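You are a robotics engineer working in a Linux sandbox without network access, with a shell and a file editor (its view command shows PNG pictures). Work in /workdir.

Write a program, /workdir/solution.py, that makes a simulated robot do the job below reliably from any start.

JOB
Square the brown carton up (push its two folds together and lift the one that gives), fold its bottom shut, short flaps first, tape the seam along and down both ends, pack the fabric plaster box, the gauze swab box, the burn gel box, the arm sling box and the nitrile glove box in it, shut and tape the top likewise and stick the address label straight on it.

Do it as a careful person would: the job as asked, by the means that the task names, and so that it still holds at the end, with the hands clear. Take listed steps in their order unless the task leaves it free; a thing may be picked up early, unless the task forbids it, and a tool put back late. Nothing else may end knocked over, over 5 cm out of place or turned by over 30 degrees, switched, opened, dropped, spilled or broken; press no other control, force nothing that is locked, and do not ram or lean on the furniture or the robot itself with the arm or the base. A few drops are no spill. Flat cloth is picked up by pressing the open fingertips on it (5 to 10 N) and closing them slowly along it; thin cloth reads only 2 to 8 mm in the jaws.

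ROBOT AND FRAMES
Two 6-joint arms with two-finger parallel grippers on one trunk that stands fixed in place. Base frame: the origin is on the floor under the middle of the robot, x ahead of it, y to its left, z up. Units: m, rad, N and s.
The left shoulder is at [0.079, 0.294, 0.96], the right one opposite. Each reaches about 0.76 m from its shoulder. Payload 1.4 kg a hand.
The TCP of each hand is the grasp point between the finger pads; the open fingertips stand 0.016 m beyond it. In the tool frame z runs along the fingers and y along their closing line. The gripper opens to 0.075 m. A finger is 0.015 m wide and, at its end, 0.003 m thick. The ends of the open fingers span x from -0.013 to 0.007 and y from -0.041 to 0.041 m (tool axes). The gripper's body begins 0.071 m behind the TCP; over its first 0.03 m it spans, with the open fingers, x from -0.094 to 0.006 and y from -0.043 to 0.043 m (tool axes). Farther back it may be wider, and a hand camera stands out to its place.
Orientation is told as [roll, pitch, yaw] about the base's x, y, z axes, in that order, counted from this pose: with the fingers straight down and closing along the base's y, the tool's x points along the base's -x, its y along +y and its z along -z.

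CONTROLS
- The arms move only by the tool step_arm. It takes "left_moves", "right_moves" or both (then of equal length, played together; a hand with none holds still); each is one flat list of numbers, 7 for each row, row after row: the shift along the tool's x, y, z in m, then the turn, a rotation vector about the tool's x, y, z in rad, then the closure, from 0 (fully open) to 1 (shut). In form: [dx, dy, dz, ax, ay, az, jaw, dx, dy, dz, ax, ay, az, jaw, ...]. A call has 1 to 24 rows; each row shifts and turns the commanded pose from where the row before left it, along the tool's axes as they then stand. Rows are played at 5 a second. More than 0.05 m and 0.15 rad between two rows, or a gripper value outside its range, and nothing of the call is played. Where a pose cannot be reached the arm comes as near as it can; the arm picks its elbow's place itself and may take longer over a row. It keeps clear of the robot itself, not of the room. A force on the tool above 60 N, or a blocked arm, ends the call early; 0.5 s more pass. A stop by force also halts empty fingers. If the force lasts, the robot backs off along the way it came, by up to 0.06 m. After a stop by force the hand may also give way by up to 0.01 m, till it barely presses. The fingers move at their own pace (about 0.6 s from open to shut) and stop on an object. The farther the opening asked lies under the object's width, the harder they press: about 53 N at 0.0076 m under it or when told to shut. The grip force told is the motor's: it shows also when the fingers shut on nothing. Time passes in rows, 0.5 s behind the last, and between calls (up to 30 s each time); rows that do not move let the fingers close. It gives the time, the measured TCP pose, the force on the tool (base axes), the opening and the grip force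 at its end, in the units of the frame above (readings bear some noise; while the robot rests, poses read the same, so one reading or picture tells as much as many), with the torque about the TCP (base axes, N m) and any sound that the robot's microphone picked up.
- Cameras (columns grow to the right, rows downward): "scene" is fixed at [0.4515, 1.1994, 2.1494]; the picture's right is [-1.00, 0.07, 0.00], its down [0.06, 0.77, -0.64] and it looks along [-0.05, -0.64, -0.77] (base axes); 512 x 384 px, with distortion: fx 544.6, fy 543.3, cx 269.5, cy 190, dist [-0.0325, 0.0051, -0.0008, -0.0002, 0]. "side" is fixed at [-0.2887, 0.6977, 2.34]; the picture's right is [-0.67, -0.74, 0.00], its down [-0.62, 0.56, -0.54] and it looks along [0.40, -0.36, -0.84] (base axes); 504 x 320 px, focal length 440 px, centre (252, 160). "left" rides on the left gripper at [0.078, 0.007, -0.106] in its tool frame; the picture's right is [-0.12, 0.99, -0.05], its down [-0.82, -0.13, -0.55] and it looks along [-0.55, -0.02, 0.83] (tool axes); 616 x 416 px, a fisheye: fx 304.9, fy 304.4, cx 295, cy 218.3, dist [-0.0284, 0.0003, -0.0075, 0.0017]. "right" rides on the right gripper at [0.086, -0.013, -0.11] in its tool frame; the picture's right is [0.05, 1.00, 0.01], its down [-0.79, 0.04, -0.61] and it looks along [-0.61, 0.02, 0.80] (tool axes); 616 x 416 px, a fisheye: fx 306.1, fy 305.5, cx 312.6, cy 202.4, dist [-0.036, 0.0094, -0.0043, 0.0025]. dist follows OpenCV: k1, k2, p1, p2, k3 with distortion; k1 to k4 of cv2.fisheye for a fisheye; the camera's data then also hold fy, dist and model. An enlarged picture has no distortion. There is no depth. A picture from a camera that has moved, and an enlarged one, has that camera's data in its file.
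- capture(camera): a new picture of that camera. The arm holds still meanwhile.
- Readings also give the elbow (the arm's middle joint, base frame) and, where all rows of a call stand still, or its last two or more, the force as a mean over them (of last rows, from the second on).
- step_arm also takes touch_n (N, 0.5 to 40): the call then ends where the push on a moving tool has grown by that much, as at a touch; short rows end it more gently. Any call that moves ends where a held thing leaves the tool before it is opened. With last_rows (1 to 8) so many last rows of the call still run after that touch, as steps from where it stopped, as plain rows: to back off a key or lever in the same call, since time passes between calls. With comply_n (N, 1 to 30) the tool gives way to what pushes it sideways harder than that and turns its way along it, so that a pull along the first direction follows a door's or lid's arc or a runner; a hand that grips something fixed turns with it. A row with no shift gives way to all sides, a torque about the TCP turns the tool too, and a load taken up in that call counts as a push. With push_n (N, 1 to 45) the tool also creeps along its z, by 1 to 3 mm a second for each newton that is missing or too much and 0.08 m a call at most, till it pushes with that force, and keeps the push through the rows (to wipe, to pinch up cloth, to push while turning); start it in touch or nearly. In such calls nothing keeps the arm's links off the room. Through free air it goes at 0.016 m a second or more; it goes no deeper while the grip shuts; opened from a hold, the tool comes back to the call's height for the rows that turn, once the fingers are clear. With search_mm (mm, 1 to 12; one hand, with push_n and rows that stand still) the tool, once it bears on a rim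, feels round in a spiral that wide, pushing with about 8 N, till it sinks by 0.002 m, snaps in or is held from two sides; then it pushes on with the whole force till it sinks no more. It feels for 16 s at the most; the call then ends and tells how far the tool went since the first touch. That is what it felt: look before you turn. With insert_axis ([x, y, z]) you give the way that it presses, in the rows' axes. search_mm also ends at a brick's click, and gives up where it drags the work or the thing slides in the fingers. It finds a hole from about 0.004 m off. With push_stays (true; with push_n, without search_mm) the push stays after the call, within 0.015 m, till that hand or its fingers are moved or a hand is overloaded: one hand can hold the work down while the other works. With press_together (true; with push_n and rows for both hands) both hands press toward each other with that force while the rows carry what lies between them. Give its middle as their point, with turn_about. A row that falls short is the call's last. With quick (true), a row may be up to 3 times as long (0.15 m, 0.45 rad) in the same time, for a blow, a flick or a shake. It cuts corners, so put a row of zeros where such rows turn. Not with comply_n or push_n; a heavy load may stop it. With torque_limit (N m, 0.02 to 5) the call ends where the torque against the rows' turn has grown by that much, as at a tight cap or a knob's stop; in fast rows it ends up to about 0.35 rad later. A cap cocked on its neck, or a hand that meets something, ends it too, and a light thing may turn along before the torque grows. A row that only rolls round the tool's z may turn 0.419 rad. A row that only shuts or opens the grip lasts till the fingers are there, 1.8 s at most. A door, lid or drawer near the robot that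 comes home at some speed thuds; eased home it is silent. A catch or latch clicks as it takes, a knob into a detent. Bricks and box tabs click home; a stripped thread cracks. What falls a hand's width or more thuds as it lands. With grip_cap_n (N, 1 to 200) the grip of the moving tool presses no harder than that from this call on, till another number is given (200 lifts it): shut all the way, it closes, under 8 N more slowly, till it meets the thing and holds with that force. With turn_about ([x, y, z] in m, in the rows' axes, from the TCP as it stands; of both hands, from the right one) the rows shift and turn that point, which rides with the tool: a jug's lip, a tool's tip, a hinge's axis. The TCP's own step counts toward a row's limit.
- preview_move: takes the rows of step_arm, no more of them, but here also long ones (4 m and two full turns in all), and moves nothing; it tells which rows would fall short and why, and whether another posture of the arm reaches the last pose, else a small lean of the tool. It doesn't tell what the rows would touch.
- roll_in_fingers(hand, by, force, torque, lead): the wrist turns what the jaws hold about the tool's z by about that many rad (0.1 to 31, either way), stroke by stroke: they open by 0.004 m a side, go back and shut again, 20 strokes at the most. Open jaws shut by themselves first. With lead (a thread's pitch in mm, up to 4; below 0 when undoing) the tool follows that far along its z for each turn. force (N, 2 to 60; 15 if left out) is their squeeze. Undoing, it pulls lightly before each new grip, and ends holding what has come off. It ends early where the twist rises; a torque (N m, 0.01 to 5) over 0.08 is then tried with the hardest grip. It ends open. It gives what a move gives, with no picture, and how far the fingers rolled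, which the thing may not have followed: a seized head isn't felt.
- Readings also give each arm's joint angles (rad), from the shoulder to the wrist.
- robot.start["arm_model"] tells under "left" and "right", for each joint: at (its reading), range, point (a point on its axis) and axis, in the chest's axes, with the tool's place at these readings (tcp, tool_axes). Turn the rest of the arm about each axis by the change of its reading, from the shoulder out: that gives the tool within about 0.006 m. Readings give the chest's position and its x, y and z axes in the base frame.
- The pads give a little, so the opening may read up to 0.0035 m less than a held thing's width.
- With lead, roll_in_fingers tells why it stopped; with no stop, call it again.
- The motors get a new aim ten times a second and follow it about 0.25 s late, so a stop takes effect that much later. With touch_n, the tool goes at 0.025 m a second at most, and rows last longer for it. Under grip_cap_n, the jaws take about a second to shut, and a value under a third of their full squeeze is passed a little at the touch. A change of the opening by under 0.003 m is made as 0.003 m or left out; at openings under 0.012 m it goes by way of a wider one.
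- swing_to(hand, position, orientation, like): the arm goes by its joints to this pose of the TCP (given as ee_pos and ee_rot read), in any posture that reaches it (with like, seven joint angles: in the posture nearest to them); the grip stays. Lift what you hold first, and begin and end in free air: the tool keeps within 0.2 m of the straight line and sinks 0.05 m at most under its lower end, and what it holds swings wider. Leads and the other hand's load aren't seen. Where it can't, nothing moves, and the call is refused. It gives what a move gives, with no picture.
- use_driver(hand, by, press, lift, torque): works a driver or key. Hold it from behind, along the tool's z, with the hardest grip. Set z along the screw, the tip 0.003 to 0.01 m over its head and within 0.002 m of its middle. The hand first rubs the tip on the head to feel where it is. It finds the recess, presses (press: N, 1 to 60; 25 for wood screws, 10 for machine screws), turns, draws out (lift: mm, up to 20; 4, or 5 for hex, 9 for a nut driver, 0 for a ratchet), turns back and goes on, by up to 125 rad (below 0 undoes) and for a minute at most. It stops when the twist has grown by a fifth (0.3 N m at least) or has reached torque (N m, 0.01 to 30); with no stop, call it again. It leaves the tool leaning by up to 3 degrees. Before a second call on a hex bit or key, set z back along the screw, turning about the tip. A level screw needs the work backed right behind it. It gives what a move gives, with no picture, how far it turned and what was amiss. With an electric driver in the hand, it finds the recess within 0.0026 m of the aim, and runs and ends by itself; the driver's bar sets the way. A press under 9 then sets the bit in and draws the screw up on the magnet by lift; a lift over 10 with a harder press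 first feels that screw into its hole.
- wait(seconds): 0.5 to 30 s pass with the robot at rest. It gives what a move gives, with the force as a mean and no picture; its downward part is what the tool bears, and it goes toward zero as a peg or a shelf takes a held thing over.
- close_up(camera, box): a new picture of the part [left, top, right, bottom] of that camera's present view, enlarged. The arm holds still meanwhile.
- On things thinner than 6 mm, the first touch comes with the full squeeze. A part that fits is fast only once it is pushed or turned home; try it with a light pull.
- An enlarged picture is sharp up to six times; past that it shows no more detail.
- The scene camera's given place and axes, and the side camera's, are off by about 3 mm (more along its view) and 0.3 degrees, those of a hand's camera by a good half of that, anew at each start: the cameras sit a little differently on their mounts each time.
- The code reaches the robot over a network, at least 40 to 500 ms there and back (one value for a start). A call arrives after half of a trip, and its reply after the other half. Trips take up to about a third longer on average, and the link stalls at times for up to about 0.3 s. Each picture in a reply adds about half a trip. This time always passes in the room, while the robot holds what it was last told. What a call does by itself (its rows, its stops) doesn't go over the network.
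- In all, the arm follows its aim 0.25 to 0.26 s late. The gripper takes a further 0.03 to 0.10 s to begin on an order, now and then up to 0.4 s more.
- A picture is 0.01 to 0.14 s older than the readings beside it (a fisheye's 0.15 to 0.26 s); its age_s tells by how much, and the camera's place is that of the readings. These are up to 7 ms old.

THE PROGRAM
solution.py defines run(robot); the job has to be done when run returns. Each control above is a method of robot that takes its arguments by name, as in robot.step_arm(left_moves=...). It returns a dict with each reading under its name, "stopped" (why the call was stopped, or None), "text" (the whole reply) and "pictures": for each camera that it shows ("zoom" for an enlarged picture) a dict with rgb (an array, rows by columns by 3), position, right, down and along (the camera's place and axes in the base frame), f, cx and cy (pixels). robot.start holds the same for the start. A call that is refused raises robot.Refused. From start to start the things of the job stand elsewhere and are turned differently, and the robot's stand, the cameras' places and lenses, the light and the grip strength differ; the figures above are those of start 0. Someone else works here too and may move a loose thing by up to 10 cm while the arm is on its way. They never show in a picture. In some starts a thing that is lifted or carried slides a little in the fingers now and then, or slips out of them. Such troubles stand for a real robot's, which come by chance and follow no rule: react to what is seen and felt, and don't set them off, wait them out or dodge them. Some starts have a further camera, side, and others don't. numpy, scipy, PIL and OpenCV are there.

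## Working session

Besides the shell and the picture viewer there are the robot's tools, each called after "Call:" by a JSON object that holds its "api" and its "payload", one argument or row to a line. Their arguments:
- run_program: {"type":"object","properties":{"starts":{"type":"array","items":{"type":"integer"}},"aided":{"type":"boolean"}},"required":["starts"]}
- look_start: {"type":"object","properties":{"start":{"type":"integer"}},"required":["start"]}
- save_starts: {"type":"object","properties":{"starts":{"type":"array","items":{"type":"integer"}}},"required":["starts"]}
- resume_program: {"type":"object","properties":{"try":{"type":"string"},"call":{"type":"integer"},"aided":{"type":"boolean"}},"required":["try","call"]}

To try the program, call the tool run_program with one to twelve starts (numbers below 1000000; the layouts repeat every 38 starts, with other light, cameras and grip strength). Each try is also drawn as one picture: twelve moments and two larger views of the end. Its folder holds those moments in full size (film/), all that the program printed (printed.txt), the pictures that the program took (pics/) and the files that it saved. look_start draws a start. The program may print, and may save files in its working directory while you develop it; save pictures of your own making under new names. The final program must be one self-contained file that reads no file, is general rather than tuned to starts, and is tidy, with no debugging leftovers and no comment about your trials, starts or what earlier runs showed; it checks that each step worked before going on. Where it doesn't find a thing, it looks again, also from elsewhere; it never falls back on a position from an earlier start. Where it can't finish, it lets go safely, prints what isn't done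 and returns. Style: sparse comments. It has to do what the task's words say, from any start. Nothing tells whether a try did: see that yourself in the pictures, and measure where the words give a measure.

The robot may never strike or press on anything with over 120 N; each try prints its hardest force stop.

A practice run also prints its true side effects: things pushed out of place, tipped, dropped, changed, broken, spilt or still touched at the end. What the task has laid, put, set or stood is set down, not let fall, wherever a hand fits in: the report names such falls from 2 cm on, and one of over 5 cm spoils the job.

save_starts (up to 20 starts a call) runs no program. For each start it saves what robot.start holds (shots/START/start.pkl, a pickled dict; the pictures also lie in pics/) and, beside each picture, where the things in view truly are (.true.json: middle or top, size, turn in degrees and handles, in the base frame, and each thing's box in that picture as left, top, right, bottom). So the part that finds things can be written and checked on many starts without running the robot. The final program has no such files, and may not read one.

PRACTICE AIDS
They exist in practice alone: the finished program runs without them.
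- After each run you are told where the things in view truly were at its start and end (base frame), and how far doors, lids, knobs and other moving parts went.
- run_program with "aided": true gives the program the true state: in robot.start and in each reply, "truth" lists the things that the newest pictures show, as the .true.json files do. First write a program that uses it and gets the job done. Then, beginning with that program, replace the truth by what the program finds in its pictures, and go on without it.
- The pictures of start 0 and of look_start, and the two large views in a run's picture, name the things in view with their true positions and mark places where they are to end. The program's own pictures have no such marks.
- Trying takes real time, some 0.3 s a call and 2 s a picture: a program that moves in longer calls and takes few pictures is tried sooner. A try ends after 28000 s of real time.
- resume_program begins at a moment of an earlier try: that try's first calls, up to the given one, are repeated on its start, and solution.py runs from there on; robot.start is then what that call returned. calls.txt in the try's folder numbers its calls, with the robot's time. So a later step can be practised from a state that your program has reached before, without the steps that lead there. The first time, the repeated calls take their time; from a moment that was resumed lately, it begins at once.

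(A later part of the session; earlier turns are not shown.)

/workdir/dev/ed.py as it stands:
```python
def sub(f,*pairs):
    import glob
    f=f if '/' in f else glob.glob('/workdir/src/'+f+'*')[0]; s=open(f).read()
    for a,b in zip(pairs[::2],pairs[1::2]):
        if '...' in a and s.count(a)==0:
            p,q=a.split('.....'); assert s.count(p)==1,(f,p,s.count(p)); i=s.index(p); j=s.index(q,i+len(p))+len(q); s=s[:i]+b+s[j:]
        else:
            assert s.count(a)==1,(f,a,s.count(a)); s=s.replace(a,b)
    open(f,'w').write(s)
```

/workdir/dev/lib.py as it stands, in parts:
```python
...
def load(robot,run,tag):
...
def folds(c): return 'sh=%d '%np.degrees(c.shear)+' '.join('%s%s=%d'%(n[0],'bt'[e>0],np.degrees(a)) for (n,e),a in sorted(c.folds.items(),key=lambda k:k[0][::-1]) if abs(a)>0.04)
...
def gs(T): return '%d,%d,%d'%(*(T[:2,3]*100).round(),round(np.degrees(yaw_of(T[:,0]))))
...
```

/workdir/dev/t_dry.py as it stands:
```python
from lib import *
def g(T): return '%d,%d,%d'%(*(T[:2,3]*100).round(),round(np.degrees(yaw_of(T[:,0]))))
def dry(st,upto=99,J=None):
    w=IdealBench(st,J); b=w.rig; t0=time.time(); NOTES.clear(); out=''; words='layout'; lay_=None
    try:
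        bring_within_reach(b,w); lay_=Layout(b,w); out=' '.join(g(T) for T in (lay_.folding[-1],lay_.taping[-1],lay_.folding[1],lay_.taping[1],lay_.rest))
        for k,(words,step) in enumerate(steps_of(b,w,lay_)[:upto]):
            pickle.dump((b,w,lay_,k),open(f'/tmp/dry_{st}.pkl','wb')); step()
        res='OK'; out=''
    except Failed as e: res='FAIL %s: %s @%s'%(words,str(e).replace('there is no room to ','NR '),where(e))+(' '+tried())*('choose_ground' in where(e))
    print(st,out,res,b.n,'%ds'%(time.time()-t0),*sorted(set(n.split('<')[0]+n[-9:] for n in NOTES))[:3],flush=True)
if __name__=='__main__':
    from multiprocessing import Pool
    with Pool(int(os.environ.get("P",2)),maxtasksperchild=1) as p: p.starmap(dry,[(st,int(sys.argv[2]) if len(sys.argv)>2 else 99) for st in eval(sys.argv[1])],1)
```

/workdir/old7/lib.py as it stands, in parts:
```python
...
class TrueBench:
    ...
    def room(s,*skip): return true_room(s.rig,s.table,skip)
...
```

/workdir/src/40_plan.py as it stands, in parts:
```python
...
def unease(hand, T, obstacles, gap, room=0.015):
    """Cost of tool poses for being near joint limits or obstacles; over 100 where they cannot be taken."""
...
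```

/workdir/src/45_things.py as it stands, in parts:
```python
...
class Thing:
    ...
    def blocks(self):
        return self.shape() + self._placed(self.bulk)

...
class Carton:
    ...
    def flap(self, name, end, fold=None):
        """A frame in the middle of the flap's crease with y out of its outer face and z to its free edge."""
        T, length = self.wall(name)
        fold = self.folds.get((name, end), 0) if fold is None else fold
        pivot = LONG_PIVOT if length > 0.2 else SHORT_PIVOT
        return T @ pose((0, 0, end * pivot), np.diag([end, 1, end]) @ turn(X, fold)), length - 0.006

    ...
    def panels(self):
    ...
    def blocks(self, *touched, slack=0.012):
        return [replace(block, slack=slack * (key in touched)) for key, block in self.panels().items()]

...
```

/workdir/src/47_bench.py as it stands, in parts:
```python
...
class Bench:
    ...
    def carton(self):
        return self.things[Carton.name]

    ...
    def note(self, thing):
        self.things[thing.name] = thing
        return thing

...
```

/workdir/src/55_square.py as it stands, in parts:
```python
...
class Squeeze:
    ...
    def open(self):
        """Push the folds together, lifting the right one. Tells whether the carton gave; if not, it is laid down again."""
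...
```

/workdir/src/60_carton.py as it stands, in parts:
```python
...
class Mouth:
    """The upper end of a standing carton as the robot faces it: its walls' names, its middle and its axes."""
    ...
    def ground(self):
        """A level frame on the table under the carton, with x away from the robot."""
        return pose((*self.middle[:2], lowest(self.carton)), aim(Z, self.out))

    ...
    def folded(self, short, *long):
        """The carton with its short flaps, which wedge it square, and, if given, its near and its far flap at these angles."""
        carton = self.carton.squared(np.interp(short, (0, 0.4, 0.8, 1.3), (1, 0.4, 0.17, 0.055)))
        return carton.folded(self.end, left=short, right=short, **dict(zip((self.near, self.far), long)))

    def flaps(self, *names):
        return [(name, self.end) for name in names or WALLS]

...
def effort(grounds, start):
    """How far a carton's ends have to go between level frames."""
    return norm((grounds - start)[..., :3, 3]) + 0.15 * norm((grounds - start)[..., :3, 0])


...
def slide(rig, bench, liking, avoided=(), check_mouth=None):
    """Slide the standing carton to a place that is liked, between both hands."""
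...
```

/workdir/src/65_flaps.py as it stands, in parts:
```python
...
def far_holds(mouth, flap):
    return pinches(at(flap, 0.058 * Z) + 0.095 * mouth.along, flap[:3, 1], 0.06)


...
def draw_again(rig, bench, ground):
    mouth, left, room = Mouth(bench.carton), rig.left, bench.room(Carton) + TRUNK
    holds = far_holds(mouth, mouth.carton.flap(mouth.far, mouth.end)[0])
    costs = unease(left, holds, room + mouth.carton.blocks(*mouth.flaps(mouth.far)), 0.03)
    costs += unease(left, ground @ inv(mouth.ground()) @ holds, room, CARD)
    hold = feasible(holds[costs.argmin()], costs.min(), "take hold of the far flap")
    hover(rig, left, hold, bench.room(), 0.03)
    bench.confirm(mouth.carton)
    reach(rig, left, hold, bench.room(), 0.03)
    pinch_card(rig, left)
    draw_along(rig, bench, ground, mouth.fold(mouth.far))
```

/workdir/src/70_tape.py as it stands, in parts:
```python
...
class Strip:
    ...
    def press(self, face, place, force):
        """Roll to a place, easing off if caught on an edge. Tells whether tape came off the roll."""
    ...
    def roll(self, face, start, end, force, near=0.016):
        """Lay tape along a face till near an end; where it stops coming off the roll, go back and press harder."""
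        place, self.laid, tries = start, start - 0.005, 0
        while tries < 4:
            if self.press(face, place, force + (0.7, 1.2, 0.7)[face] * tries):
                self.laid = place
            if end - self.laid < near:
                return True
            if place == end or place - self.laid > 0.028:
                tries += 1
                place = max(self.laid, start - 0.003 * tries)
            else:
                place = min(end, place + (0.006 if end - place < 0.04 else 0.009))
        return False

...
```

```bash
cd /workdir && dev/who 132_start150 358 371 170 | cut -c1-150; grep -v " SQ " runs/132_start150/log.txt | sed -n '/^399/,/== 8/p' | cut -c1-120; dev/who 132_start151 483 490 170| cut -c1-150; grep -v " SQ " runs/132_start151/log.txt | sed -n '/^512/,/== 8/p' | cut -c1-120
cat > dev/t3.py <<'E'
from lib import *
b,w,lay_=load(None,'132_start144','7'); w.__class__=IdealBench
w.note(pickle.load(open('/workdir/runs/132_start144/fit/409.pkl','rb'))[-1])
slide(b,w,lambda g:100*effort(g,lay_.folding[-1]))
mouth=Mouth(w.carton); left=b.left; room=w.room(Carton)+TRUNK
holds=far_holds(mouth,mouth.carton.flap(mouth.far,mouth.end)[0])
A1=unease(left,holds,room+mouth.carton.blocks(*mouth.flaps(mouth.far)),0.03); A2=unease(left,lay_.taping[-1]@inv(mouth.ground())@holds,room,CARD)
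print(gs(mouth.ground()),folds(w.carton),A1.min().round(),A2.min().round(),(A1+A2).min().round(),unease(left,holds,room,0.03).min().round())
E
dev/py t3.py
```

```text
358 go:89 r[266 109 1051] g21.8 F[0. 0.3 0.6] e[-2 -6 -5]
359 hover:94 r[267 105 1044] g21.8 F[-0. 0.1 0.6] e[0 0 2]
360 hover:94 r[267 105 1045] g21.8 F[0.1 0.2 0.5] e[0 0 2]
361 hover:94 r[268 104 1047] g21.8 F[-0.8 -0.2 1.1] e[-1 1 0]
362 travel:139 l[201 701 930] g60.2 F[-0. 0.2 -2.6] e[3 6 5]
363 travel:139 l[201 701 930] g60.2 F[-0. 0.2 -2.6] e[3 6 5]
364 travel:149 l[520 48 975] g60.2 F[-0.6 0.6 0.1] e[1 -1 -1]
365 reach:181 l[516 34 934] g60.2 F[-0.2 0. -0.1] e[2 -1 5]
366 reach:182 l[519 33 940] g60.2 F[0.1 -0.1 -0.2] e[-1 0 -1]
367 brace:157 l[518 32 935] g60.2 F[0.2 -0.3 3.2] e[0 1 -4]
368 brace:157 l[517 31 939] g60.1 F[0.8 -0.7 17.3] e[1 3 -9]
369 go:89 rip r[275 98 1061] g21.8 F[-2.3 2.8 0.5] e[-10 4 -19] l[517 30 938] g59.9 F[4.6 -3. 16.7] e[0 3 -8]
370 go:89 snap r[277 99 1063] g21.8 F[0.4 0. 2.2] e[-11 -2 -25] l[515 31 939] g60.1 F[0.7 -0.8 17.1] e[2 3 -8]
371 go:89 r[300 80 1052] g21.8 F[-0. 0.7 1.4] e[-28 37 -27] l[514 31 939] g60.1 F[4. -2.5 16.8] e[4 2 -8]
399 GAUGE review:204 fb=88(90?) rb=89(90?) bb=83(90?) lb=89(90?)
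409 SEE tape gu confirm:179<take:48 scri 56/95 d 2,-3,0/0 ERR [-5 -2 -3]/0 tilt0
421 SEE tape gu see_held:194<lay_strip:171 sc 47/45 d 3,2,0/0 ERR [-3 -2 -8]/19 tilt91
430 SEE carton confirm:179<hold_long_flaps:148 scsile 48/86 d 0,0,0/0 sh=87 bb=84 fb=88 lb=89 rb=89 ERR -5,-2,-4/0 sh87 
441 SEE carton hold_long_flaps:151<lay_strip:172 sclesi 43/84 d 5,-4,0/0 sh=87 bb=89 fb=90 lb=90 rb=90 ERR -5,-3,-3/0 sh
450 roll 0 True 5 calls off [ 7 -4  0]
462 roll 1 True 10 calls off [ 7 -4 -3]
485 roll 1 True 20 calls off [ 7 -4  4]
503 roll 2 True 5 calls off [ 5 -3  4]
506 SOUND snap
514 SEE tape gu see_held:194<lay:77 sc 61/94 d 2,0,2/-1 ERR [-4 -4 -6]/0 tilt1
526 SEE carton tape_seam:200 scsi 44/61 d 5,-2,0/3 sh=87 bb=90 fb=90 lb=90 rb=90 ERR -5,-2,-4/0 sh87 
== 8 make room call 526 t=962 real 1223 cpu 103
483 go:89 rip r[535 -213 1086] g21.8 F[4.3 -2.9 -3.9] e[0 0 1] l[341 -85 930] g48.2 F[-3.6 4.5 16.2] e[2 0 -2]
484 go:89 r[518 -200 1118] g21.8 F[0.2 -0.5 -1.9] e[-5 0 -3] l[341 -87 931] g48.2 F[-0.2 2.4 16.8] e[2 1 -3]
485 hover:94 r[518 -199 1118] g21.8 F[0.8 -0. -1. ] e[-7 0 -3]
486 hover:94 r[517 -199 1118] g21.8 F[1.2 0.2 0.2] e[-6 0 -3]
487 hover:94 rip r[517 -199 1118] g21.8 F[1.8 0.4 1. ] e[-7 0 -3]
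488 go:89 r[526 -207 1084] g21.8 F[3.4 0.2 -1.5] e[-13 16 27] l[341 -87 931] g48.4 F[-0.2 2.3 16.6] e[2 1 -3]
489 go:89 r[524 -206 1085] g21.8 F[2.8 -0.6 -2.7] e[-18 13 12] l[341 -87 931] g48.4 F[-0.2 2.3 16.6] e[2 1 -3]
490 go:89 r[521 -209 1070] g21.8 F[2.6 -2.4 0.2] e[-19 24 23] l[341 -87 931] g48.4 F[-0.2 2.3 16.6] e[2 1 -3]
512 SEE carton review:202 scsi 51/83 d 0,0,0/0 sh=88 bb=90 fb=89 lb=90 rb=89 ERR -4,0,-1/0 sh88 
514 GAUGE review:204 fb=89(90?) rb=89(89) bb=90(90) lb=90(89)
523 SEE tape gu confirm:179<take:48 risi 51/71 d 6,-16,0/0 ERR [-1  1 -1]/0 tilt0
523 TROUBLE the tape gun is no longer where it was confirm:181<take:48<fetch:173<lay_strip:168<tape_seam:197<persist:29
531 SEE carton review:202 scsi 51/82 d 0,0,0/0 sh=88 bb=89 fb=89 lb=90 rb=89 ERR -4,0,-1/0 sh88 
533 GAUGE review:204 fb=89(90?) rb=89(89) bb=89(90) lb=90(89)
540 SEE tape gu confirm:179<take:48 risi 50/62 d 0,-1,0/0 ERR [-1  0 -1]/0 tilt0
551 SEE tape gu see_held:194<lay_strip:171 sc 47/76 d -2,-1,2/1 ERR [-3  0 -4]/14 tilt90
561 SEE carton confirm:179<hold_long_flaps:148 scsi 52/85 d 0,1,0/0 sh=88 bb=89 fb=89 lb=90 rb=89 ERR -4,1,-2/0 sh88 
571 SEE carton hold_long_flaps:151<lay_strip:172 scsi 53/86 d 0,0,0/0 sh=88 bb=90 fb=89 lb=90 rb=89 ERR -4,0,-2/0 sh88 
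581 roll 0 True 6 calls off [ 5 -3  0]
591 roll 1 True 6 calls off [ 5 -3  1]
616 roll 1 True 21 calls off [ 5 -3  4]
634 roll 2 True 7 calls off [0 0 4]
638 SOUND snap
646 MISS tape gu see_held:194<lay:77  0/0 d 0,0,0/0 
660 SEE carton tape_seam:200 scsi 49/77 d 4,-3,0/0 sh=88 bb=90 fb=90 lb=90 rb=90 ERR -4,1,-1/0 sh88 
== 8 make room call 660 t=1077 real 1406 cpu 170
40,-16,25 sh=90 bb=37 fb=48 lb=87 rb=92 ft=2 105.0 0.0 106.0 0.0
```

```bash
cd /workdir && cat > dev/t2.py <<'E'
from ed import *
sub('65','room + mouth.carton.blocks(*mouth.flaps(mouth.far)), 0.03)','room + mouth.folded(1.8).blocks(*mouth.flaps(mouth.far)), 0.03)')
sub('70','''        place, self.laid, tries = start, start - 0.005, 0
''','''        place, tries = start, 0
        self.laid = start if self.press(face, start, force / 2) else start - 0.005
''')
E
dev/py t2.py; cat >> dev/t3.py <<'E'
for k,x in mouth.carton.panels().items(): print(k,unease(left,holds,room+[replace(x,slack=0.012*(k==(mouth.far,-1)))],0.03).min().round(),end=' ')
draw_again(b,w,lay_.taping[-1])
E
dev/py t3.py
```

```text
40,-16,25 sh=90 bb=37 fb=48 lb=87 rb=92 ft=2 105.0 0.0 106.0 0.0
front 0.0 ('front', -1) 0.0 ('front', 1) 0.0 right 0.0 ('right', -1) 0.0 ('right', 1) 0.0 back 0.0 ('back', -1) 105.0 ('back', 1) 0.0 left 0.0 ('left', -1) 0.0 ('left', 1) 0.0 Traceback (most recent call last):
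  File "/workdir/dev/t3.py", line 10, in <module>
    draw_again(b,w,lay_.taping[-1])
  File "/workdir/src/65_flaps.py", line 178, in draw_again
    hold = feasible(holds[costs.argmin()], costs.min(), "take hold of the far flap")
  File "/workdir/src/40_plan.py", line 83, in feasible
    raise NoRoom("there is no room to " + what)
lib.NoRoom: there is no room to take hold of the far flap
```

```bash
cd /workdir && sed -i 's/room + mouth.folded(1.8).blocks/room + mouth.folded(1.8, 1.2).blocks/' src/65_flaps.py && dev/py t3.py | tail -2 | cut -c1-100
time dev/py t_dry.py '[30,33,35,9]'
```

```text
40,-16,25 sh=90 bb=37 fb=48 lb=87 rb=92 ft=2 105.0 0.0 106.0 0.0
front 0.0 ('front', -1) 0.0 ('front', 1) 0.0 right 0.0 ('right', -1) 0.0 ('right', 1) 0.0 back 0.0 (
33  OK 642 89s
30  OK 656 97s
9  OK 640 114s
35  OK 808 123s limit r take:58 J4 -0.03
real	3m34.020s
user	6m49.688s
sys	0m2.042s
```

```bash
cd /workdir && dev/sol && df -h /workdir | tail -1
```

```text
import ok
/dev/vda        252G   24G   58G  29% /
```

Call:
{"api": "run_program", "payload": {
  "starts": [175,176,177,178,179,180,160,161,171],
  "aided": true
}}

```text
start 175: the program ran to its end; ended at 1973 s after 1131 calls; force stops 0; side effects: burn gel box was let fall 3 cm into its place; picture: runs/133_start175/film.png
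truly, at the start (base frame, m): brown carton middle [0.382, 0.077, 0.739], turned -76.0 degrees; fabric plaster box middle [0.336, 0.285, 0.75], turned -122.0 degrees; brown carton inside top [0.338, 0.066, 0.815], turned -76.0 degrees; gauze swab box middle [0.668, -0.348, 0.755], turned 32.0 degrees; burn gel box middle [0.296, 0.414, 0.752], turned -166.0 degrees; arm sling box middle [0.399, 0.373, 0.752], turned -89.0 degrees; nitrile glove box middle [0.437, -0.415, 0.753], turned -80.0 degrees; address label middle [0.498, 0.399, 0.812], turned -96.0 degrees; brown carton back bottom flap middle [0.332, -0.09, 0.748], turned to 0.0 degrees (shut 90.0, open 0.0); brown carton front bottom flap middle [0.296, 0.055, 0.739], turned to 0.0 degrees (shut 90.0, open 0.0); brown carton left wall middle [0.373, 0.111, 0.745], turned to 2.0 degrees (shut 90.0, open 0.0); brown carton left bottom flap middle [0.291, 0.09, 0.745], turned to 0.0 degrees (shut 90.0, open 0.0); brown carton back wall middle [0.419, -0.068, 0.748], turned to 178.0 degrees (shut 90.0, open 0.0); brown carton left top flap middle [0.455, 0.132, 0.745], turned to 0.0 degrees (shut 90.0, open 0.0); brown carton front top flap middle [0.468, 0.099, 0.739], turned to 0.0 degrees (shut 90.0, open 0.0); label feeder middle [0.533, 0.395, 0.774], turned -96.0 degrees
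truly, at the end (base frame, m): brown carton middle [0.501, 0.034, 0.789], turned -66.0 degrees; fabric plaster box middle [0.428, -0.056, 0.757], turned -56.0 degrees; brown carton inside top [0.431, 0.003, 0.745], turned -66.0 degrees; gauze swab box middle [0.491, -0.017, 0.763], turned 116.0 degrees; burn gel box middle [0.43, -0.058, 0.784], turned -73.0 degrees; arm sling box middle [0.463, 0.018, 0.793], turned 104.0 degrees; nitrile glove box middle [0.452, 0.06, 0.76], turned 104.0 degrees; address label middle [0.468, 0.014, 0.842], turned -156.0 degrees
truly, parts that move: brown carton back bottom flap turns from 90 (shut) to 0 (open) degrees: 0 at the start, -16.3 to 90.3 on the way, 90 at the end; brown carton front bottom flap turns from 90 (shut) to 0 (open) degrees: 0 at the start, 0 to 90.3 on the way, 90 at the end; brown carton left wall turns from 90 (shut) to 0 (open) degrees: 2 at the start, 2 to 135 on the way, 87.4 at the end; brown carton left bottom flap turns from 90 (shut) to 0 (open) degrees: 0 at the start, 0 to 139.3 on the way, 89.7 at the end; brown carton back wall turns from 90 (shut) to 0 (open) degrees: 178 at the start, 45 to 178 on the way, 92.6 at the end; brown carton left top flap turns from 90 (shut) to 0 (open) degrees: 0 at the start, -1 to 114.1 on the way, 89.8 at the end; brown carton front top flap turns from 90 (shut) to 0 (open) degrees: 0 at the start, -1.6 to 90.3 on the way, 90.1 at the end; brown carton back top flap turns from 90 (shut) to 0 (open) degrees: 0 at the start, -7.5 to 90.3 on the way, 90.1 at the end
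DONE 1131 calls 2455 s 359 MB

start 176: the program ran to its end; ended at 1772 s after 1147 calls; force stops 0; side effects: none; picture: runs/133_start176/film.png
truly, at the start (base frame, m): brown carton middle [0.518, 0.137, 0.744], turned -90.0 degrees; fabric plaster box middle [0.389, 0.297, 0.754], turned 136.0 degrees; brown carton inside top [0.474, 0.137, 0.82], turned -90.0 degrees; gauze swab box middle [0.524, 0.291, 0.759], turned -32.0 degrees; burn gel box middle [0.471, -0.36, 0.756], turned 71.0 degrees; arm sling box middle [0.625, -0.336, 0.756], turned -51.0 degrees; nitrile glove box middle [0.403, 0.435, 0.757], turned 43.0 degrees; address label middle [0.628, 0.336, 0.817], turned -75.0 degrees; brown carton back bottom flap middle [0.43, -0.013, 0.753], turned to 0.0 degrees (shut 90.0, open 0.0); brown carton front bottom flap middle [0.429, 0.137, 0.744], turned to 0.0 degrees (shut 90.0, open 0.0); brown carton back wall middle [0.519, -0.013, 0.753], turned to 178.0 degrees (shut 90.0, open 0.0); brown carton left bottom flap middle [0.433, 0.172, 0.75], turned to 0.0 degrees (shut 90.0, open 0.0); brown carton left wall middle [0.518, 0.172, 0.75], turned to 2.0 degrees (shut 90.0, open 0.0); brown carton back top flap middle [0.608, -0.012, 0.753], turned to 0.0 degrees (shut 90.0, open 0.0); red tape gun middle [0.572, -0.217, 0.771], turned 3.0 degrees; brown carton front top flap middle [0.607, 0.138, 0.744], turned to 0.0 degrees (shut 90.0, open 0.0)
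truly, at the end (base frame, m): brown carton middle [0.54, -0.006, 0.794], turned -39.0 degrees; fabric plaster box middle [0.509, -0.115, 0.789], turned -49.0 degrees; gauze swab box middle [0.547, -0.058, 0.767], turned 150.0 degrees; burn gel box middle [0.477, -0.003, 0.763], turned 133.0 degrees; nitrile glove box middle [0.517, -0.033, 0.795], turned 137.0 degrees; address label middle [0.468, -0.097, 0.847], turned -129.0 degrees
truly, parts that move: brown carton back bottom flap turns from 90 (shut) to 0 (open) degrees: 0 at the start, -9 to 90.3 on the way, 90 at the end; brown carton front bottom flap turns from 90 (shut) to 0 (open) degrees: 0 at the start, 0 to 90.3 on the way, 90 at the end; brown carton back wall turns from 90 (shut) to 0 (open) degrees: 178 at the start, 45 to 178 on the way, 91.7 at the end; brown carton left bottom flap turns from 90 (shut) to 0 (open) degrees: 0 at the start, 0 to 138.4 on the way, 89.7 at the end; brown carton left wall turns from 90 (shut) to 0 (open) degrees: 2 at the start, 2 to 135 on the way, 88.3 at the end; brown carton back top flap turns from 90 (shut) to 0 (open) degrees: 0 at the start, -7.2 to 90.3 on the way, 90.2 at the end; brown carton front top flap turns from 90 (shut) to 0 (open) degrees: 0 at the start, -0.9 to 90.3 on the way, 90.2 at the end; brown carton left top flap turns from 90 (shut) to 0 (open) degrees: 0 at the start, 0 to 139.7 on the way, 89.9 at the end
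trouble: the fabric plaster box is no longer where it was
  769 confirm:181<take:48<relay:139<put_aside:164<fetch:175<bring:181<pack_o
DONE 1147 calls 2274 s 352 MB

start 177: the program ran to its end; ended at 2107 s after 1131 calls; force stops 0; side effects: none; picture: runs/133_start177/film.png
truly, at the start (base frame, m): fabric plaster box middle [0.303, 0.231, 0.75], turned -151.0 degrees; brown carton inside top [0.382, 0.098, 0.816], turned -83.0 degrees; gauze swab box middle [0.392, 0.371, 0.756], turned -161.0 degrees; burn gel box middle [0.655, -0.318, 0.752], turned -142.0 degrees; arm sling box middle [0.257, 0.327, 0.752], turned -75.0 degrees; nitrile glove box middle [0.562, -0.409, 0.753], turned 4.0 degrees; address label middle [0.516, 0.403, 0.812], turned -56.0 degrees; brown carton left bottom flap middle [0.338, 0.128, 0.745], turned to 0.0 degrees (shut 90.0, open 0.0); brown carton left wall middle [0.423, 0.138, 0.745], turned to 2.0 degrees (shut 90.0, open 0.0); brown carton front bottom flap middle [0.338, 0.093, 0.739], turned to 0.0 degrees (shut 90.0, open 0.0); brown carton left top flap middle [0.507, 0.148, 0.745], turned to 0.0 degrees (shut 90.0, open 0.0); brown carton front top flap middle [0.515, 0.114, 0.739], turned to 0.0 degrees (shut 90.0, open 0.0); brown carton back bottom flap middle [0.356, -0.056, 0.748], turned to 0.0 degrees (shut 90.0, open 0.0); brown carton back wall middle [0.444, -0.046, 0.748], turned to 178.0 degrees (shut 90.0, open 0.0); label feeder middle [0.545, 0.423, 0.775], turned -56.0 degrees; brown carton right bottom flap middle [0.364, -0.09, 0.742], turned to -0.0 degrees (shut 90.0, open 0.0)
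truly, at the end (base frame, m): brown carton middle [0.469, 0.07, 0.79], turned -46.0 degrees; fabric plaster box middle [0.434, -0.04, 0.757], turned -36.0 degrees; brown carton inside top [0.414, 0.016, 0.745], turned -46.0 degrees; gauze swab box middle [0.438, 0.042, 0.793], turned -43.0 degrees; burn gel box middle [0.428, -0.032, 0.785], turned -38.0 degrees; arm sling box middle [0.479, 0.014, 0.759], turned 132.0 degrees; nitrile glove box middle [0.409, 0.079, 0.76], turned 126.0 degrees; address label middle [0.389, -0.01, 0.842], turned -136.0 degrees; label feeder middle [0.545, 0.423, 0.775], turned -56.0 degrees
truly, parts that move: brown carton left bottom flap turns from 90 (shut) to 0 (open) degrees: 0 at the start, 0 to 149.9 on the way, 89.7 at the end; brown carton left wall turns from 90 (shut) to 0 (open) degrees: 2 at the start, 2 to 135 on the way, 90.2 at the end; brown carton front bottom flap turns from 90 (shut) to 0 (open) degrees: 0 at the start, -1.5 to 90.3 on the way, 90 at the end; brown carton left top flap turns from 90 (shut) to 0 (open) degrees: 0 at the start, 0 to 141.7 on the way, 89.9 at the end; brown carton front top flap turns from 90 (shut) to 0 (open) degrees: 0 at the start, -0.7 to 90.3 on the way, 90.1 at the end; brown carton back bottom flap turns from 90 (shut) to 0 (open) degrees: 0 at the start, -13.2 to 90.3 on the way, 90 at the end; brown carton back wall turns from 90 (shut) to 0 (open) degrees: 178 at the start, 45 to 178 on the way, 89.8 at the end; brown carton right bottom flap turns from 90 (shut) to 0 (open) degrees: -0 at the start, -0 to 131.4 on the way, 89.7 at the end
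trouble: a pose was out of reach
  455 play:225<reach:181<clasp:110<tip_over:150<stand:225<persist:29
trouble: the fabric plaster box is no longer where it was
  595 confirm:181<take:48<relay:139<put_aside:164<fetch:175<bring:181<pack_o
DONE 1131 calls 2452 s 385 MB

start 178: the program ran to its end; ended at 688 s after 433 calls; force stops 0; side effects: none; picture: runs/133_start178/film.png
truly, at the start (base frame, m): fabric plaster box middle [0.548, -0.244, 0.744], turned -94.0 degrees; brown carton inside top [0.457, 0.245, 0.811], turned -82.0 degrees; gauze swab box middle [0.281, 0.517, 0.75], turned 73.0 degrees; burn gel box middle [0.292, 0.386, 0.746], turned -72.0 degrees; arm sling box middle [0.759, -0.255, 0.746], turned -61.0 degrees; nitrile glove box middle [0.384, 0.437, 0.747], turned -130.0 degrees; address label middle [0.552, 0.501, 0.807], turned -81.0 degrees; brown carton left bottom flap middle [0.412, 0.275, 0.741], turned to 0.0 degrees (shut 90.0, open 0.0); brown carton back bottom flap middle [0.433, 0.091, 0.743], turned to 0.0 degrees (shut 90.0, open 0.0); brown carton front bottom flap middle [0.413, 0.24, 0.735], turned to 0.0 degrees (shut 90.0, open 0.0); brown carton right bottom flap middle [0.442, 0.057, 0.736], turned to -0.0 degrees (shut 90.0, open 0.0); brown carton left wall middle [0.496, 0.287, 0.741], turned to 2.0 degrees (shut 90.0, open 0.0); brown carton back wall middle [0.521, 0.103, 0.743], turned to 178.0 degrees (shut 90.0, open 0.0); brown carton left top flap middle [0.58, 0.298, 0.741], turned to 0.0 degrees (shut 90.0, open 0.0); brown carton front top flap middle [0.589, 0.264, 0.735], turned to 0.0 degrees (shut 90.0, open 0.0); label feeder middle [0.587, 0.506, 0.77], turned -81.0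 degrees
truly, at the end (base frame, m): brown carton middle [0.49, 0.274, 0.734], turned -86.0 degrees; fabric plaster box middle [0.641, -0.327, 0.744], turned 120.0 degrees; gauze swab box middle [0.281, 0.517, 0.75], turned 73.0 degrees; burn gel box middle [0.496, 0.621, 0.746], turned 30.0 degrees; arm sling box middle [0.761, -0.253, 0.746], turned -61.0 degrees; nitrile glove box middle [0.395, 0.546, 0.747], turned -135.0 degrees; address label middle [0.552, 0.501, 0.807], turned -81.0 degrees; brown carton back bottom flap middle [0.404, 0.233, 0.883], turned to 0.0 degrees (shut 90.0, open 0.0); brown carton left bottom flap middle [0.399, 0.362, 0.809], turned to 0.0 degrees (shut 90.0, open 0.0); brown carton back wall middle [0.493, 0.239, 0.883], turned to 103.5 degrees (shut 90.0, open 0.0); brown carton left wall middle [0.484, 0.368, 0.809], turned to 76.5 degrees (shut 90.0, open 0.0); brown carton right bottom flap middle [0.414, 0.139, 0.808], turned to 0.0 degrees (shut 90.0, open 0.0); brown carton front bottom flap middle [0.402, 0.268, 0.734], turned to 0.0 degrees (shut 90.0, open 0.0); brown carton back top flap middle [0.581, 0.245, 0.883], turned to 0.0 degrees (shut 90.0, open 0.0); brown carton right wall middle [0.499, 0.145, 0.808], turned to 76.5 degrees (shut 90.0, open 0.0); brown carton left top flap middle [0.569, 0.374, 0.809], turned to 0.0 degrees (shut 90.0, open 0.0)
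truly, parts that move: brown carton left bottom flap turns from 90 (shut) to 0 (open) degrees: 0 at the start, 0 to 0 on the way, 0 at the end; brown carton back bottom flap turns from 90 (shut) to 0 (open) degrees: 0 at the start, 0 to 0 on the way, 0 at the end; brown carton front bottom flap turns from 90 (shut) to 0 (open) degrees: 0 at the start, 0 to 0 on the way, 0 at the end; brown carton right bottom flap turns from 90 (shut) to 0 (open) degrees: -0 at the start, -0 to -0 on the way, 0 at the end; brown carton left wall turns from 90 (shut) to 0 (open) degrees: 2 at the start, 2 to 129.7 on the way, 76.5 at the end; brown carton back wall turns from 90 (shut) to 0 (open) degrees: 178 at the start, 50.3 to 178 on the way, 103.5 at the end; brown carton left top flap turns from 90 (shut) to 0 (open) degrees: 0 at the start, 0 to 0 on the way, 0 at the end; brown carton front top flap turns from 90 (shut) to 0 (open) degrees: 0 at the start, 0 to 0 on the way, 0 at the end
trouble: there is no room to push the carton's folds
  380 __init__:49<push_folds:129<square:159<square_up:122<persist:29
trouble: there is no room to push the carton's folds
  392 __init__:49<push_folds:129<square:159<square_up:122<persist:29
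trouble: there is no room to push the carton's folds
  403 __init__:49<push_folds:129<square:159<square_up:122<persist:29
trouble: there is no room to push the carton's folds
  415 __init__:49<push_folds:129<square:159<square_up:122<persist:29
trouble: there is no room to push the carton's folds
  427 __init__:49<push_folds:129<square:159<square_up:122<persist:29
FAILED square the carton 433 there is no room to push the carton's folds __init__:49<push_folds:129<square:159<square_up:122<persist:29

start 179: the program ran to its end; ended at 2144 s after 1291 calls; force stops 0; side effects: none; picture: runs/133_start179/film.png
truly, at the start (base frame, m): brown carton middle [0.306, 0.167, 0.735], turned -62.0 degrees; fabric plaster box middle [0.248, 0.396, 0.745], turned 108.0 degrees; brown carton inside top [0.267, 0.145, 0.812], turned -62.0 degrees; gauze swab box middle [0.392, -0.362, 0.75], turned -14.0 degrees; burn gel box middle [0.222, 0.497, 0.747], turned -13.0 degrees; arm sling box middle [0.363, 0.45, 0.747], turned 52.0 degrees; nitrile glove box middle [0.647, -0.288, 0.748], turned -31.0 degrees; address label middle [0.488, 0.469, 0.808], turned -61.0 degrees; brown carton back bottom flap middle [0.297, -0.008, 0.743], turned to 0.1 degrees (shut 90.0, open 0.0); brown carton back wall middle [0.376, 0.034, 0.743], turned to 178.0 degrees (shut 90.0, open 0.0); brown carton front bottom flap middle [0.227, 0.125, 0.735], turned to 0.0 degrees (shut 90.0, open 0.0); brown carton left bottom flap middle [0.214, 0.158, 0.741], turned to 0.0 degrees (shut 90.0, open 0.0); brown carton back top flap middle [0.454, 0.076, 0.743], turned to 0.0 degrees (shut 90.0, open 0.0); brown carton left wall middle [0.289, 0.198, 0.742], turned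 to 2.0 degrees (shut 90.0, open 0.0); brown carton left top flap middle [0.364, 0.237, 0.742], turned to 0.0 degrees (shut 90.0, open 0.0); brown carton front top flap middle [0.384, 0.208, 0.735], turned to 0.0 degrees (shut 90.0, open 0.0)
truly, at the end (base frame, m): brown carton middle [0.434, 0.201, 0.785], turned -58.0 degrees; address label middle [0.341, 0.139, 0.838], turned -148.0 degrees; brown carton left wall middle [0.311, 0.254, 0.785], turned to 88.0 degrees (shut 90.0, open 0.0); brown carton left top flap middle [0.332, 0.222, 0.832], turned to 89.9 degrees (shut 90.0, open 0.0); label feeder middle [0.519, 0.486, 0.77], turned -61.0 degrees; brown carton front top flap middle [0.401, 0.181, 0.836], turned to 90.2 degrees (shut 90.0, open 0.0); brown carton back top flap middle [0.338, 0.136, 0.836], turned to 90.2 degrees (shut 90.0, open 0.0)
truly, parts that move: brown carton back bottom flap turns from 90 (shut) to 0 (open) degrees: 0.1 at the start, -17.6 to 90.3 on the way, 90 at the end; brown carton back wall turns from 90 (shut) to 0 (open) degrees: 178 at the start, 45 to 178 on the way, 92 at the end; brown carton front bottom flap turns from 90 (shut) to 0 (open) degrees: 0 at the start, 0 to 90.3 on the way, 90 at the end; brown carton left bottom flap turns from 90 (shut) to 0 (open) degrees: 0 at the start, 0 to 135.6 on the way, 89.7 at the end; brown carton back top flap turns from 90 (shut) to 0 (open) degrees: 0 at the start, -9.2 to 90.3 on the way, 90.2 at the end; brown carton left wall turns from 90 (shut) to 0 (open) degrees: 2 at the start, 2 to 135 on the way, 88 at the end; brown carton left top flap turns from 90 (shut) to 0 (open) degrees: 0 at the start, -0.1 to 143.5 on the way, 89.9 at the end; brown carton front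 top flap turns from 90 (shut) to 0 (open) degrees: 0 at the start, -0.9 to 90.3 on the way, 90.2 at the end
trouble: a pose was out of reach
  186 play:225<plant:68<push_folds:130<square:159<square_up:122<persist:29
trouble: the carton gives way to the roller
  912 press:105<roll:115<lay_strip:190<tape_seam:210<persist:29
trouble: the carton gives way to the roller
  997 press:105<roll:115<lay_strip:190<tape_seam:210<persist:29
trouble: a pose was out of reach
  1250 play:225<withdraw:187<clasp:117<slide:215<return_gun:146<persist:29
DONE 1291 calls 2757 s 407 MB

start 180: the program ran to its end; ended at 1944 s after 1054 calls; force stops 0; side effects: none; picture: runs/133_start180/film.png
truly, at the start (base frame, m): brown carton middle [0.436, -0.022, 0.746], turned -102.0 degrees; fabric plaster box middle [0.361, 0.235, 0.757], turned 24.0 degrees; brown carton inside top [0.392, -0.013, 0.823], turned -102.0 degrees; gauze swab box middle [0.469, 0.2, 0.763], turned -37.0 degrees; burn gel box middle [0.441, -0.578, 0.759], turned 6.0 degrees; arm sling box middle [0.514, 0.274, 0.759], turned -77.0 degrees; nitrile glove box middle [0.218, -0.527, 0.76], turned -171.0 degrees; address label middle [0.611, 0.191, 0.82], turned -102.0 degrees; red tape gun middle [0.396, -0.362, 0.774], turned -20.0 degrees; brown carton right bottom flap middle [0.314, -0.185, 0.749], turned to -0.0 degrees (shut 90.0, open 0.0); brown carton right wall middle [0.397, -0.203, 0.749], turned to 2.0 degrees (shut 90.0, open 0.0); brown carton back bottom flap middle [0.317, -0.15, 0.756], turned to 0.0 degrees (shut 90.0, open 0.0); brown carton back wall middle [0.404, -0.169, 0.756], turned to 178.0 degrees (shut 90.0, open 0.0); brown carton back top flap middle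 [0.491, -0.187, 0.756], turned to 0.0 degrees (shut 90.0, open 0.0)
truly, at the end (base frame, m): brown carton middle [0.455, -0.094, 0.797], turned -52.0 degrees; fabric plaster box middle [0.395, -0.081, 0.764], turned 118.0 degrees; brown carton inside top [0.395, -0.141, 0.753], turned -52.0 degrees; gauze swab box middle [0.431, -0.114, 0.797], turned 128.0 degrees; burn gel box middle [0.459, -0.161, 0.766], turned 136.0 degrees; arm sling box middle [0.391, -0.208, 0.766], turned 135.0 degrees; nitrile glove box middle [0.424, -0.173, 0.774], turned -42.0 degrees; address label middle [0.426, -0.122, 0.85], turned -143.0 degrees; red tape gun middle [0.396, -0.362, 0.774], turned -19.0 degrees; brown carton back wall middle [0.337, -0.192, 0.797], turned to 91.8 degrees (shut 90.0, open 0.0); brown carton back top flap middle [0.367, -0.168, 0.848], turned to 90.2 degrees (shut 90.0, open 0.0); brown carton right top flap middle [0.44, -0.202, 0.844], turned to 90.0 degrees (shut 90.0, open 0.0); brown carton right wall middle [0.464, -0.232, 0.797], turned to 88.2 degrees (shut 90.0, open 0.0)
truly, parts that move: brown carton right bottom flap turns from 90 (shut) to 0 (open) degrees: -0 at the start, -0 to 143.5 on the way, 89.7 at the end; brown carton right wall turns from 90 (shut) to 0 (open) degrees: 2 at the start, 2 to 135 on the way, 88.2 at the end; brown carton back bottom flap turns from 90 (shut) to 0 (open) degrees: 0 at the start, -12.3 to 90.3 on the way, 90 at the end; brown carton back wall turns from 90 (shut) to 0 (open) degrees: 178 at the start, 45 to 178 on the way, 91.8 at the end; brown carton back top flap turns from 90 (shut) to 0 (open) degrees: 0 at the start, -11 to 90.3 on the way, 90.2 at the end; brown carton front bottom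 flap turns from 90 (shut) to 0 (open) degrees: 0 at the start, -0.6 to 90.3 on the way, 90 at the end; brown carton left bottom flap turns from 90 (shut) to 0 (open) degrees: 0 at the start, 0 to 140.5 on the way, 89.7 at the end; brown carton left wall turns from 90 (shut) to 0 (open) degrees: 2 at the start, 2 to 135 on the way, 88.2 at the end
trouble: the burn gel box is no longer where it was
  76 confirm:181<take:48<relay:139<put_aside:164<passes:89<make_room:113<pe
DONE 1054 calls 2458 s 363 MB

start 160: the program ran to its end; ended at 2073 s after 1175 calls; force stops 0; side effects: none; picture: runs/133_start160/film.png
truly, at the start (base frame, m): brown carton middle [0.467, 0.027, 0.748], turned -87.0 degrees; fabric plaster box middle [0.605, -0.509, 0.759], turned 144.0 degrees; brown carton inside top [0.423, 0.025, 0.825], turned -87.0 degrees; gauze swab box middle [0.694, -0.484, 0.765], turned -92.0 degrees; burn gel box middle [0.388, 0.255, 0.761], turned 44.0 degrees; arm sling box middle [0.472, 0.371, 0.761], turned 14.0 degrees; nitrile glove box middle [0.511, 0.288, 0.762], turned -165.0 degrees; address label middle [0.616, 0.325, 0.822], turned -79.0 degrees; brown carton back bottom flap middle [0.385, -0.127, 0.758], turned to 0.0 degrees (shut 90.0, open 0.0); brown carton front bottom flap middle [0.378, 0.023, 0.748], turned to 0.0 degrees (shut 90.0, open 0.0); brown carton left bottom flap middle [0.381, 0.058, 0.755], turned to 0.0 degrees (shut 90.0, open 0.0); brown carton back wall middle [0.474, -0.123, 0.758], turned to 178.0 degrees (shut 90.0, open 0.0); brown carton left wall middle [0.465, 0.062, 0.755], turned to 2.0 degrees (shut 90.0, open 0.0); brown carton back top flap middle [0.563, -0.118, 0.758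], turned to 0.0 degrees (shut 90.0, open 0.0); brown carton front top flap middle [0.556, 0.031, 0.748], turned to 0.0 degrees (shut 90.0, open 0.0); brown carton left top flap middle [0.55, 0.066, 0.755], turned to 0.0 degrees (shut 90.0, open 0.0)
truly, at the end (base frame, m): brown carton middle [0.536, 0.044, 0.799], turned -34.0 degrees; fabric plaster box middle [0.515, -0.063, 0.766], turned -40.0 degrees; brown carton inside top [0.493, -0.02, 0.755], turned -34.0 degrees; gauze swab box middle [0.48, 0.033, 0.772], turned 136.0 degrees; burn gel box middle [0.516, -0.069, 0.793], turned 136.0 degrees; arm sling box middle [0.52, 0.006, 0.802], turned 153.0 degrees; nitrile glove box middle [0.559, -0.017, 0.769], turned -24.0 degrees; address label middle [0.476, -0.053, 0.852], turned -124.0 degrees
truly, parts that move: brown carton back bottom flap turns from 90 (shut) to 0 (open) degrees: 0 at the start, -9.2 to 90.3 on the way, 90 at the end; brown carton front bottom flap turns from 90 (shut) to 0 (open) degrees: 0 at the start, 0 to 90.3 on the way, 90 at the end; brown carton left bottom flap turns from 90 (shut) to 0 (open) degrees: 0 at the start, 0 to 151.6 on the way, 89.7 at the end; brown carton back wall turns from 90 (shut) to 0 (open) degrees: 178 at the start, 45 to 178 on the way, 92.6 at the end; brown carton left wall turns from 90 (shut) to 0 (open) degrees: 2 at the start, 2 to 135 on the way, 87.4 at the end; brown carton back top flap turns from 90 (shut) to 0 (open) degrees: 0 at the start, -8.3 to 90.3 on the way, 90.2 at the end; brown carton front top flap turns from 90 (shut) to 0 (open) degrees: 0 at the start, -1.6 to 90.3 on the way, 90.1 at the end; brown carton left top flap turns from 90 (shut) to 0 (open) degrees: 0 at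 the start, 0 to 131.9 on the way, 89.9 at the end
DONE 1175 calls 2517 s 344 MB

start 161: the program ran to its end; ended at 1764 s after 975 calls; force stops 0; side effects: none; picture: runs/133_start161/film.png
truly, at the start (base frame, m): brown carton middle [0.347, 0.031, 0.752], turned -85.0 degrees; fabric plaster box middle [0.479, 0.33, 0.762], turned 124.0 degrees; brown carton inside top [0.303, 0.027, 0.828], turned -85.0 degrees; gauze swab box middle [0.313, 0.26, 0.768], turned 78.0 degrees; burn gel box middle [0.404, -0.518, 0.764], turned 91.0 degrees; arm sling box middle [0.313, 0.385, 0.764], turned 152.0 degrees; nitrile glove box middle [0.246, -0.513, 0.765], turned 6.0 degrees; address label middle [0.593, 0.217, 0.824], turned -95.0 degrees; red tape gun middle [0.384, -0.306, 0.778], turned -31.0 degrees; brown carton right wall middle [0.364, -0.153, 0.754], turned to 2.0 degrees (shut 90.0, open 0.0); brown carton back bottom flap middle [0.273, -0.126, 0.76], turned to 0.1 degrees (shut 90.0, open 0.0); brown carton back wall middle [0.361, -0.118, 0.76], turned to 178.0 degrees (shut 90.0, open 0.0)
truly, at the end (base frame, m): brown carton middle [0.458, -0.079, 0.802], turned -58.0 degrees; fabric plaster box middle [0.424, -0.091, 0.804], turned -65.0 degrees; brown carton inside top [0.393, -0.12, 0.757], turned -58.0 degrees; gauze swab box middle [0.454, -0.134, 0.776], turned 129.0 degrees; burn gel box middle [0.395, -0.055, 0.772], turned -59.0 degrees; arm sling box middle [0.394, -0.167, 0.772], turned -68.0 degrees; nitrile glove box middle [0.385, -0.161, 0.802], turned 114.0 degrees; address label middle [0.43, -0.103, 0.854], turned -148.0 degrees; red tape gun middle [0.385, -0.323, 0.778], turned -31.0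 degrees; brown carton back wall middle [0.33, -0.164, 0.802], turned to 91.7 degrees (shut 90.0, open 0.0); brown carton back top flap middle [0.363, -0.144, 0.853], turned to 90.1 degrees (shut 90.0, open 0.0); brown carton right top flap middle [0.433, -0.185, 0.849], turned to 89.8 degrees (shut 90.0, open 0.0); brown carton right wall middle [0.454, -0.217, 0.802], turned to 88.3 degrees (shut 90.0, open 0.0); brown carton back bottom flap middle [0.363, -0.144, 0.751], turned to 90.0 degrees (shut 90.0, open 0.0)
truly, parts that move: brown carton right wall turns from 90 (shut) to 0 (open) degrees: 2 at the start, 2 to 92.5 on the way, 88.3 at the end; brown carton back bottom flap turns from 90 (shut) to 0 (open) degrees: 0.1 at the start, -37.3 to 90.4 on the way, 90 at the end; brown carton back wall turns from 90 (shut) to 0 (open) degrees: 178 at the start, 45 to 178 on the way, 91.7 at the end; brown carton back top flap turns from 90 (shut) to 0 (open) degrees: 0 at the start, -13.8 to 90.3 on the way, 90.1 at the end; brown carton front bottom flap turns from 90 (shut) to 0 (open) degrees: 0 at the start, 0 to 90.1 on the way, 90 at the end; brown carton left wall turns from 90 (shut) to 0 (open) degrees: 2 at the start, 2 to 135 on the way, 88.3 at the end; brown carton left top flap turns from 90 (shut) to 0 (open) degrees: 0 at the start, 0 to 116.8 on the way, 89.8 at the end; brown carton left bottom flap turns from 90 (shut) to 0 (open) degrees: 0 at the start, 0 to 143.4 on the way, 89.7 at the end
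DONE 975 calls 2351 s 401 MB

start 171: the program ran to its end; ended at 944 s after 494 calls; force stops 0; side effects: none; picture: runs/133_start171/film.png
truly, at the start (base frame, m): brown carton middle [0.376, -0.001, 0.743], turned -98.0 degrees; fabric plaster box middle [0.458, 0.245, 0.754], turned -146.0 degrees; brown carton inside top [0.332, 0.005, 0.819], turned -98.0 degrees; gauze swab box middle [0.356, 0.166, 0.76], turned -32.0 degrees; burn gel box middle [0.407, -0.563, 0.756], turned 115.0 degrees; arm sling box middle [0.353, 0.29, 0.756], turned -56.0 degrees; nitrile glove box middle [0.184, -0.506, 0.757], turned 165.0 degrees; address label middle [0.574, 0.154, 0.816], turned -75.0 degrees; red tape gun middle [0.34, -0.373, 0.77], turned 1.0 degrees; brown carton right bottom flap middle [0.266, -0.173, 0.745], turned to -0.0 degrees (shut 90.0, open 0.0); brown carton right wall middle [0.35, -0.184, 0.745], turned to 2.0 degrees (shut 90.0, open 0.0); brown carton right top flap middle [0.434, -0.196, 0.745], turned to -0.0 degrees (shut 90.0, open 0.0); brown carton back bottom flap middle [0.267, -0.137, 0.752], turned to 0.0 degrees (shut 90.0, open 0.0); brown carton back wall middle [0.355, -0.149, 0.752], turned to 178.0 degrees (shut 90.0, open 0.0); brown carton back top flap middle [0.443, -0.162, 0.752], turned to 0.0 degrees (shut 90.0, open 0.0)
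truly, at the end (base frame, m): brown carton middle [0.426, -0.123, 0.867], turned 135.0 degrees; fabric plaster box middle [0.458, 0.245, 0.754], turned -146.0 degrees; brown carton inside top [0.372, -0.178, 0.912], turned 135.0 degrees; gauze swab box middle [0.548, 0.278, 0.76], turned -45.0 degrees; burn gel box middle [0.407, -0.563, 0.756], turned 115.0 degrees; arm sling box middle [0.353, 0.29, 0.756], turned -56.0 degrees; nitrile glove box middle [0.496, -0.523, 0.757], turned -120.0 degrees; address label middle [0.574, 0.154, 0.816], turned -75.0 degrees; red tape gun middle [0.299, -0.497, 0.77], turned 48.0 degrees; brown carton back wall middle [0.317, -0.232, 0.867], turned to 90.5 degrees (shut 90.0, open 0.0); brown carton back bottom flap middle [0.344, -0.205, 0.918], turned to 90.3 degrees (shut 90.0, open 0.0); brown carton left bottom flap middle [0.424, -0.229, 0.914], turned to 90.7 degrees (shut 90.0, open 0.0); brown carton back top flap middle [0.318, -0.231, 0.779], turned to 1.4 degrees (shut 90.0, open 0.0); brown carton left wall middle [0.451, -0.256, 0.867], turned to 89.5 degrees (shut 90.0, open 0.0); brown carton right bottom flap middle [0.319, -0.126, 0.913], turned to 92.3 degrees (shut 90.0, open 0.0); brown carton front bottom flap middle [0.399, -0.15, 0.918], turned to 90.4 degrees (shut 90.0, open 0.0)
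truly, parts that move: brown carton right bottom flap turns from 90 (shut) to 0 (open) degrees: -0 at the start, -0 to 153.2 on the way, 92.3 at the end; brown carton right wall turns from 90 (shut) to 0 (open) degrees: 2 at the start, 2 to 135 on the way, 89.5 at the end; brown carton right top flap turns from 90 (shut) to 0 (open) degrees: -0 at the start, -0 to -0 on the way, 0 at the end; brown carton back bottom flap turns from 90 (shut) to 0 (open) degrees: 0 at the start, -20.8 to 90.4 on the way, 90.3 at the end; brown carton back wall turns from 90 (shut) to 0 (open) degrees: 178 at the start, 45 to 178 on the way, 90.5 at the end; brown carton back top flap turns from 90 (shut) to 0 (open) degrees: 0 at the start, -0.1 to 1.4 on the way, 1.4 at the end; brown carton front bottom flap turns from 90 (shut) to 0 (open) degrees: 0 at the start, -1.4 to 90.4 on the way, 90.4 at the end; brown carton left bottom flap turns from 90 (shut) to 0 (open) degrees: 0 at the start, 0 to 144.3 on the way, 90.7 at the end
trouble: there is no room to turn the carton over
  438 choose_ground:76<tip_over:150<stand:225<persist:29
trouble: there is no room to turn the carton over
  452 choose_ground:76<tip_over:150<stand:225<persist:29
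trouble: there is no room to turn the carton over
  464 choose_ground:76<tip_over:150<stand:225<persist:29
trouble: there is no room to turn the carton over
  476 choose_ground:76<tip_over:150<stand:225<persist:29
trouble: there is no room to turn the carton over
  488 choose_ground:76<tip_over:150<stand:225<persist:29
FAILED turn the carton over 494 there is no room to turn the carton over choose_ground:76<tip_over:150<stand:225<persist:29
```

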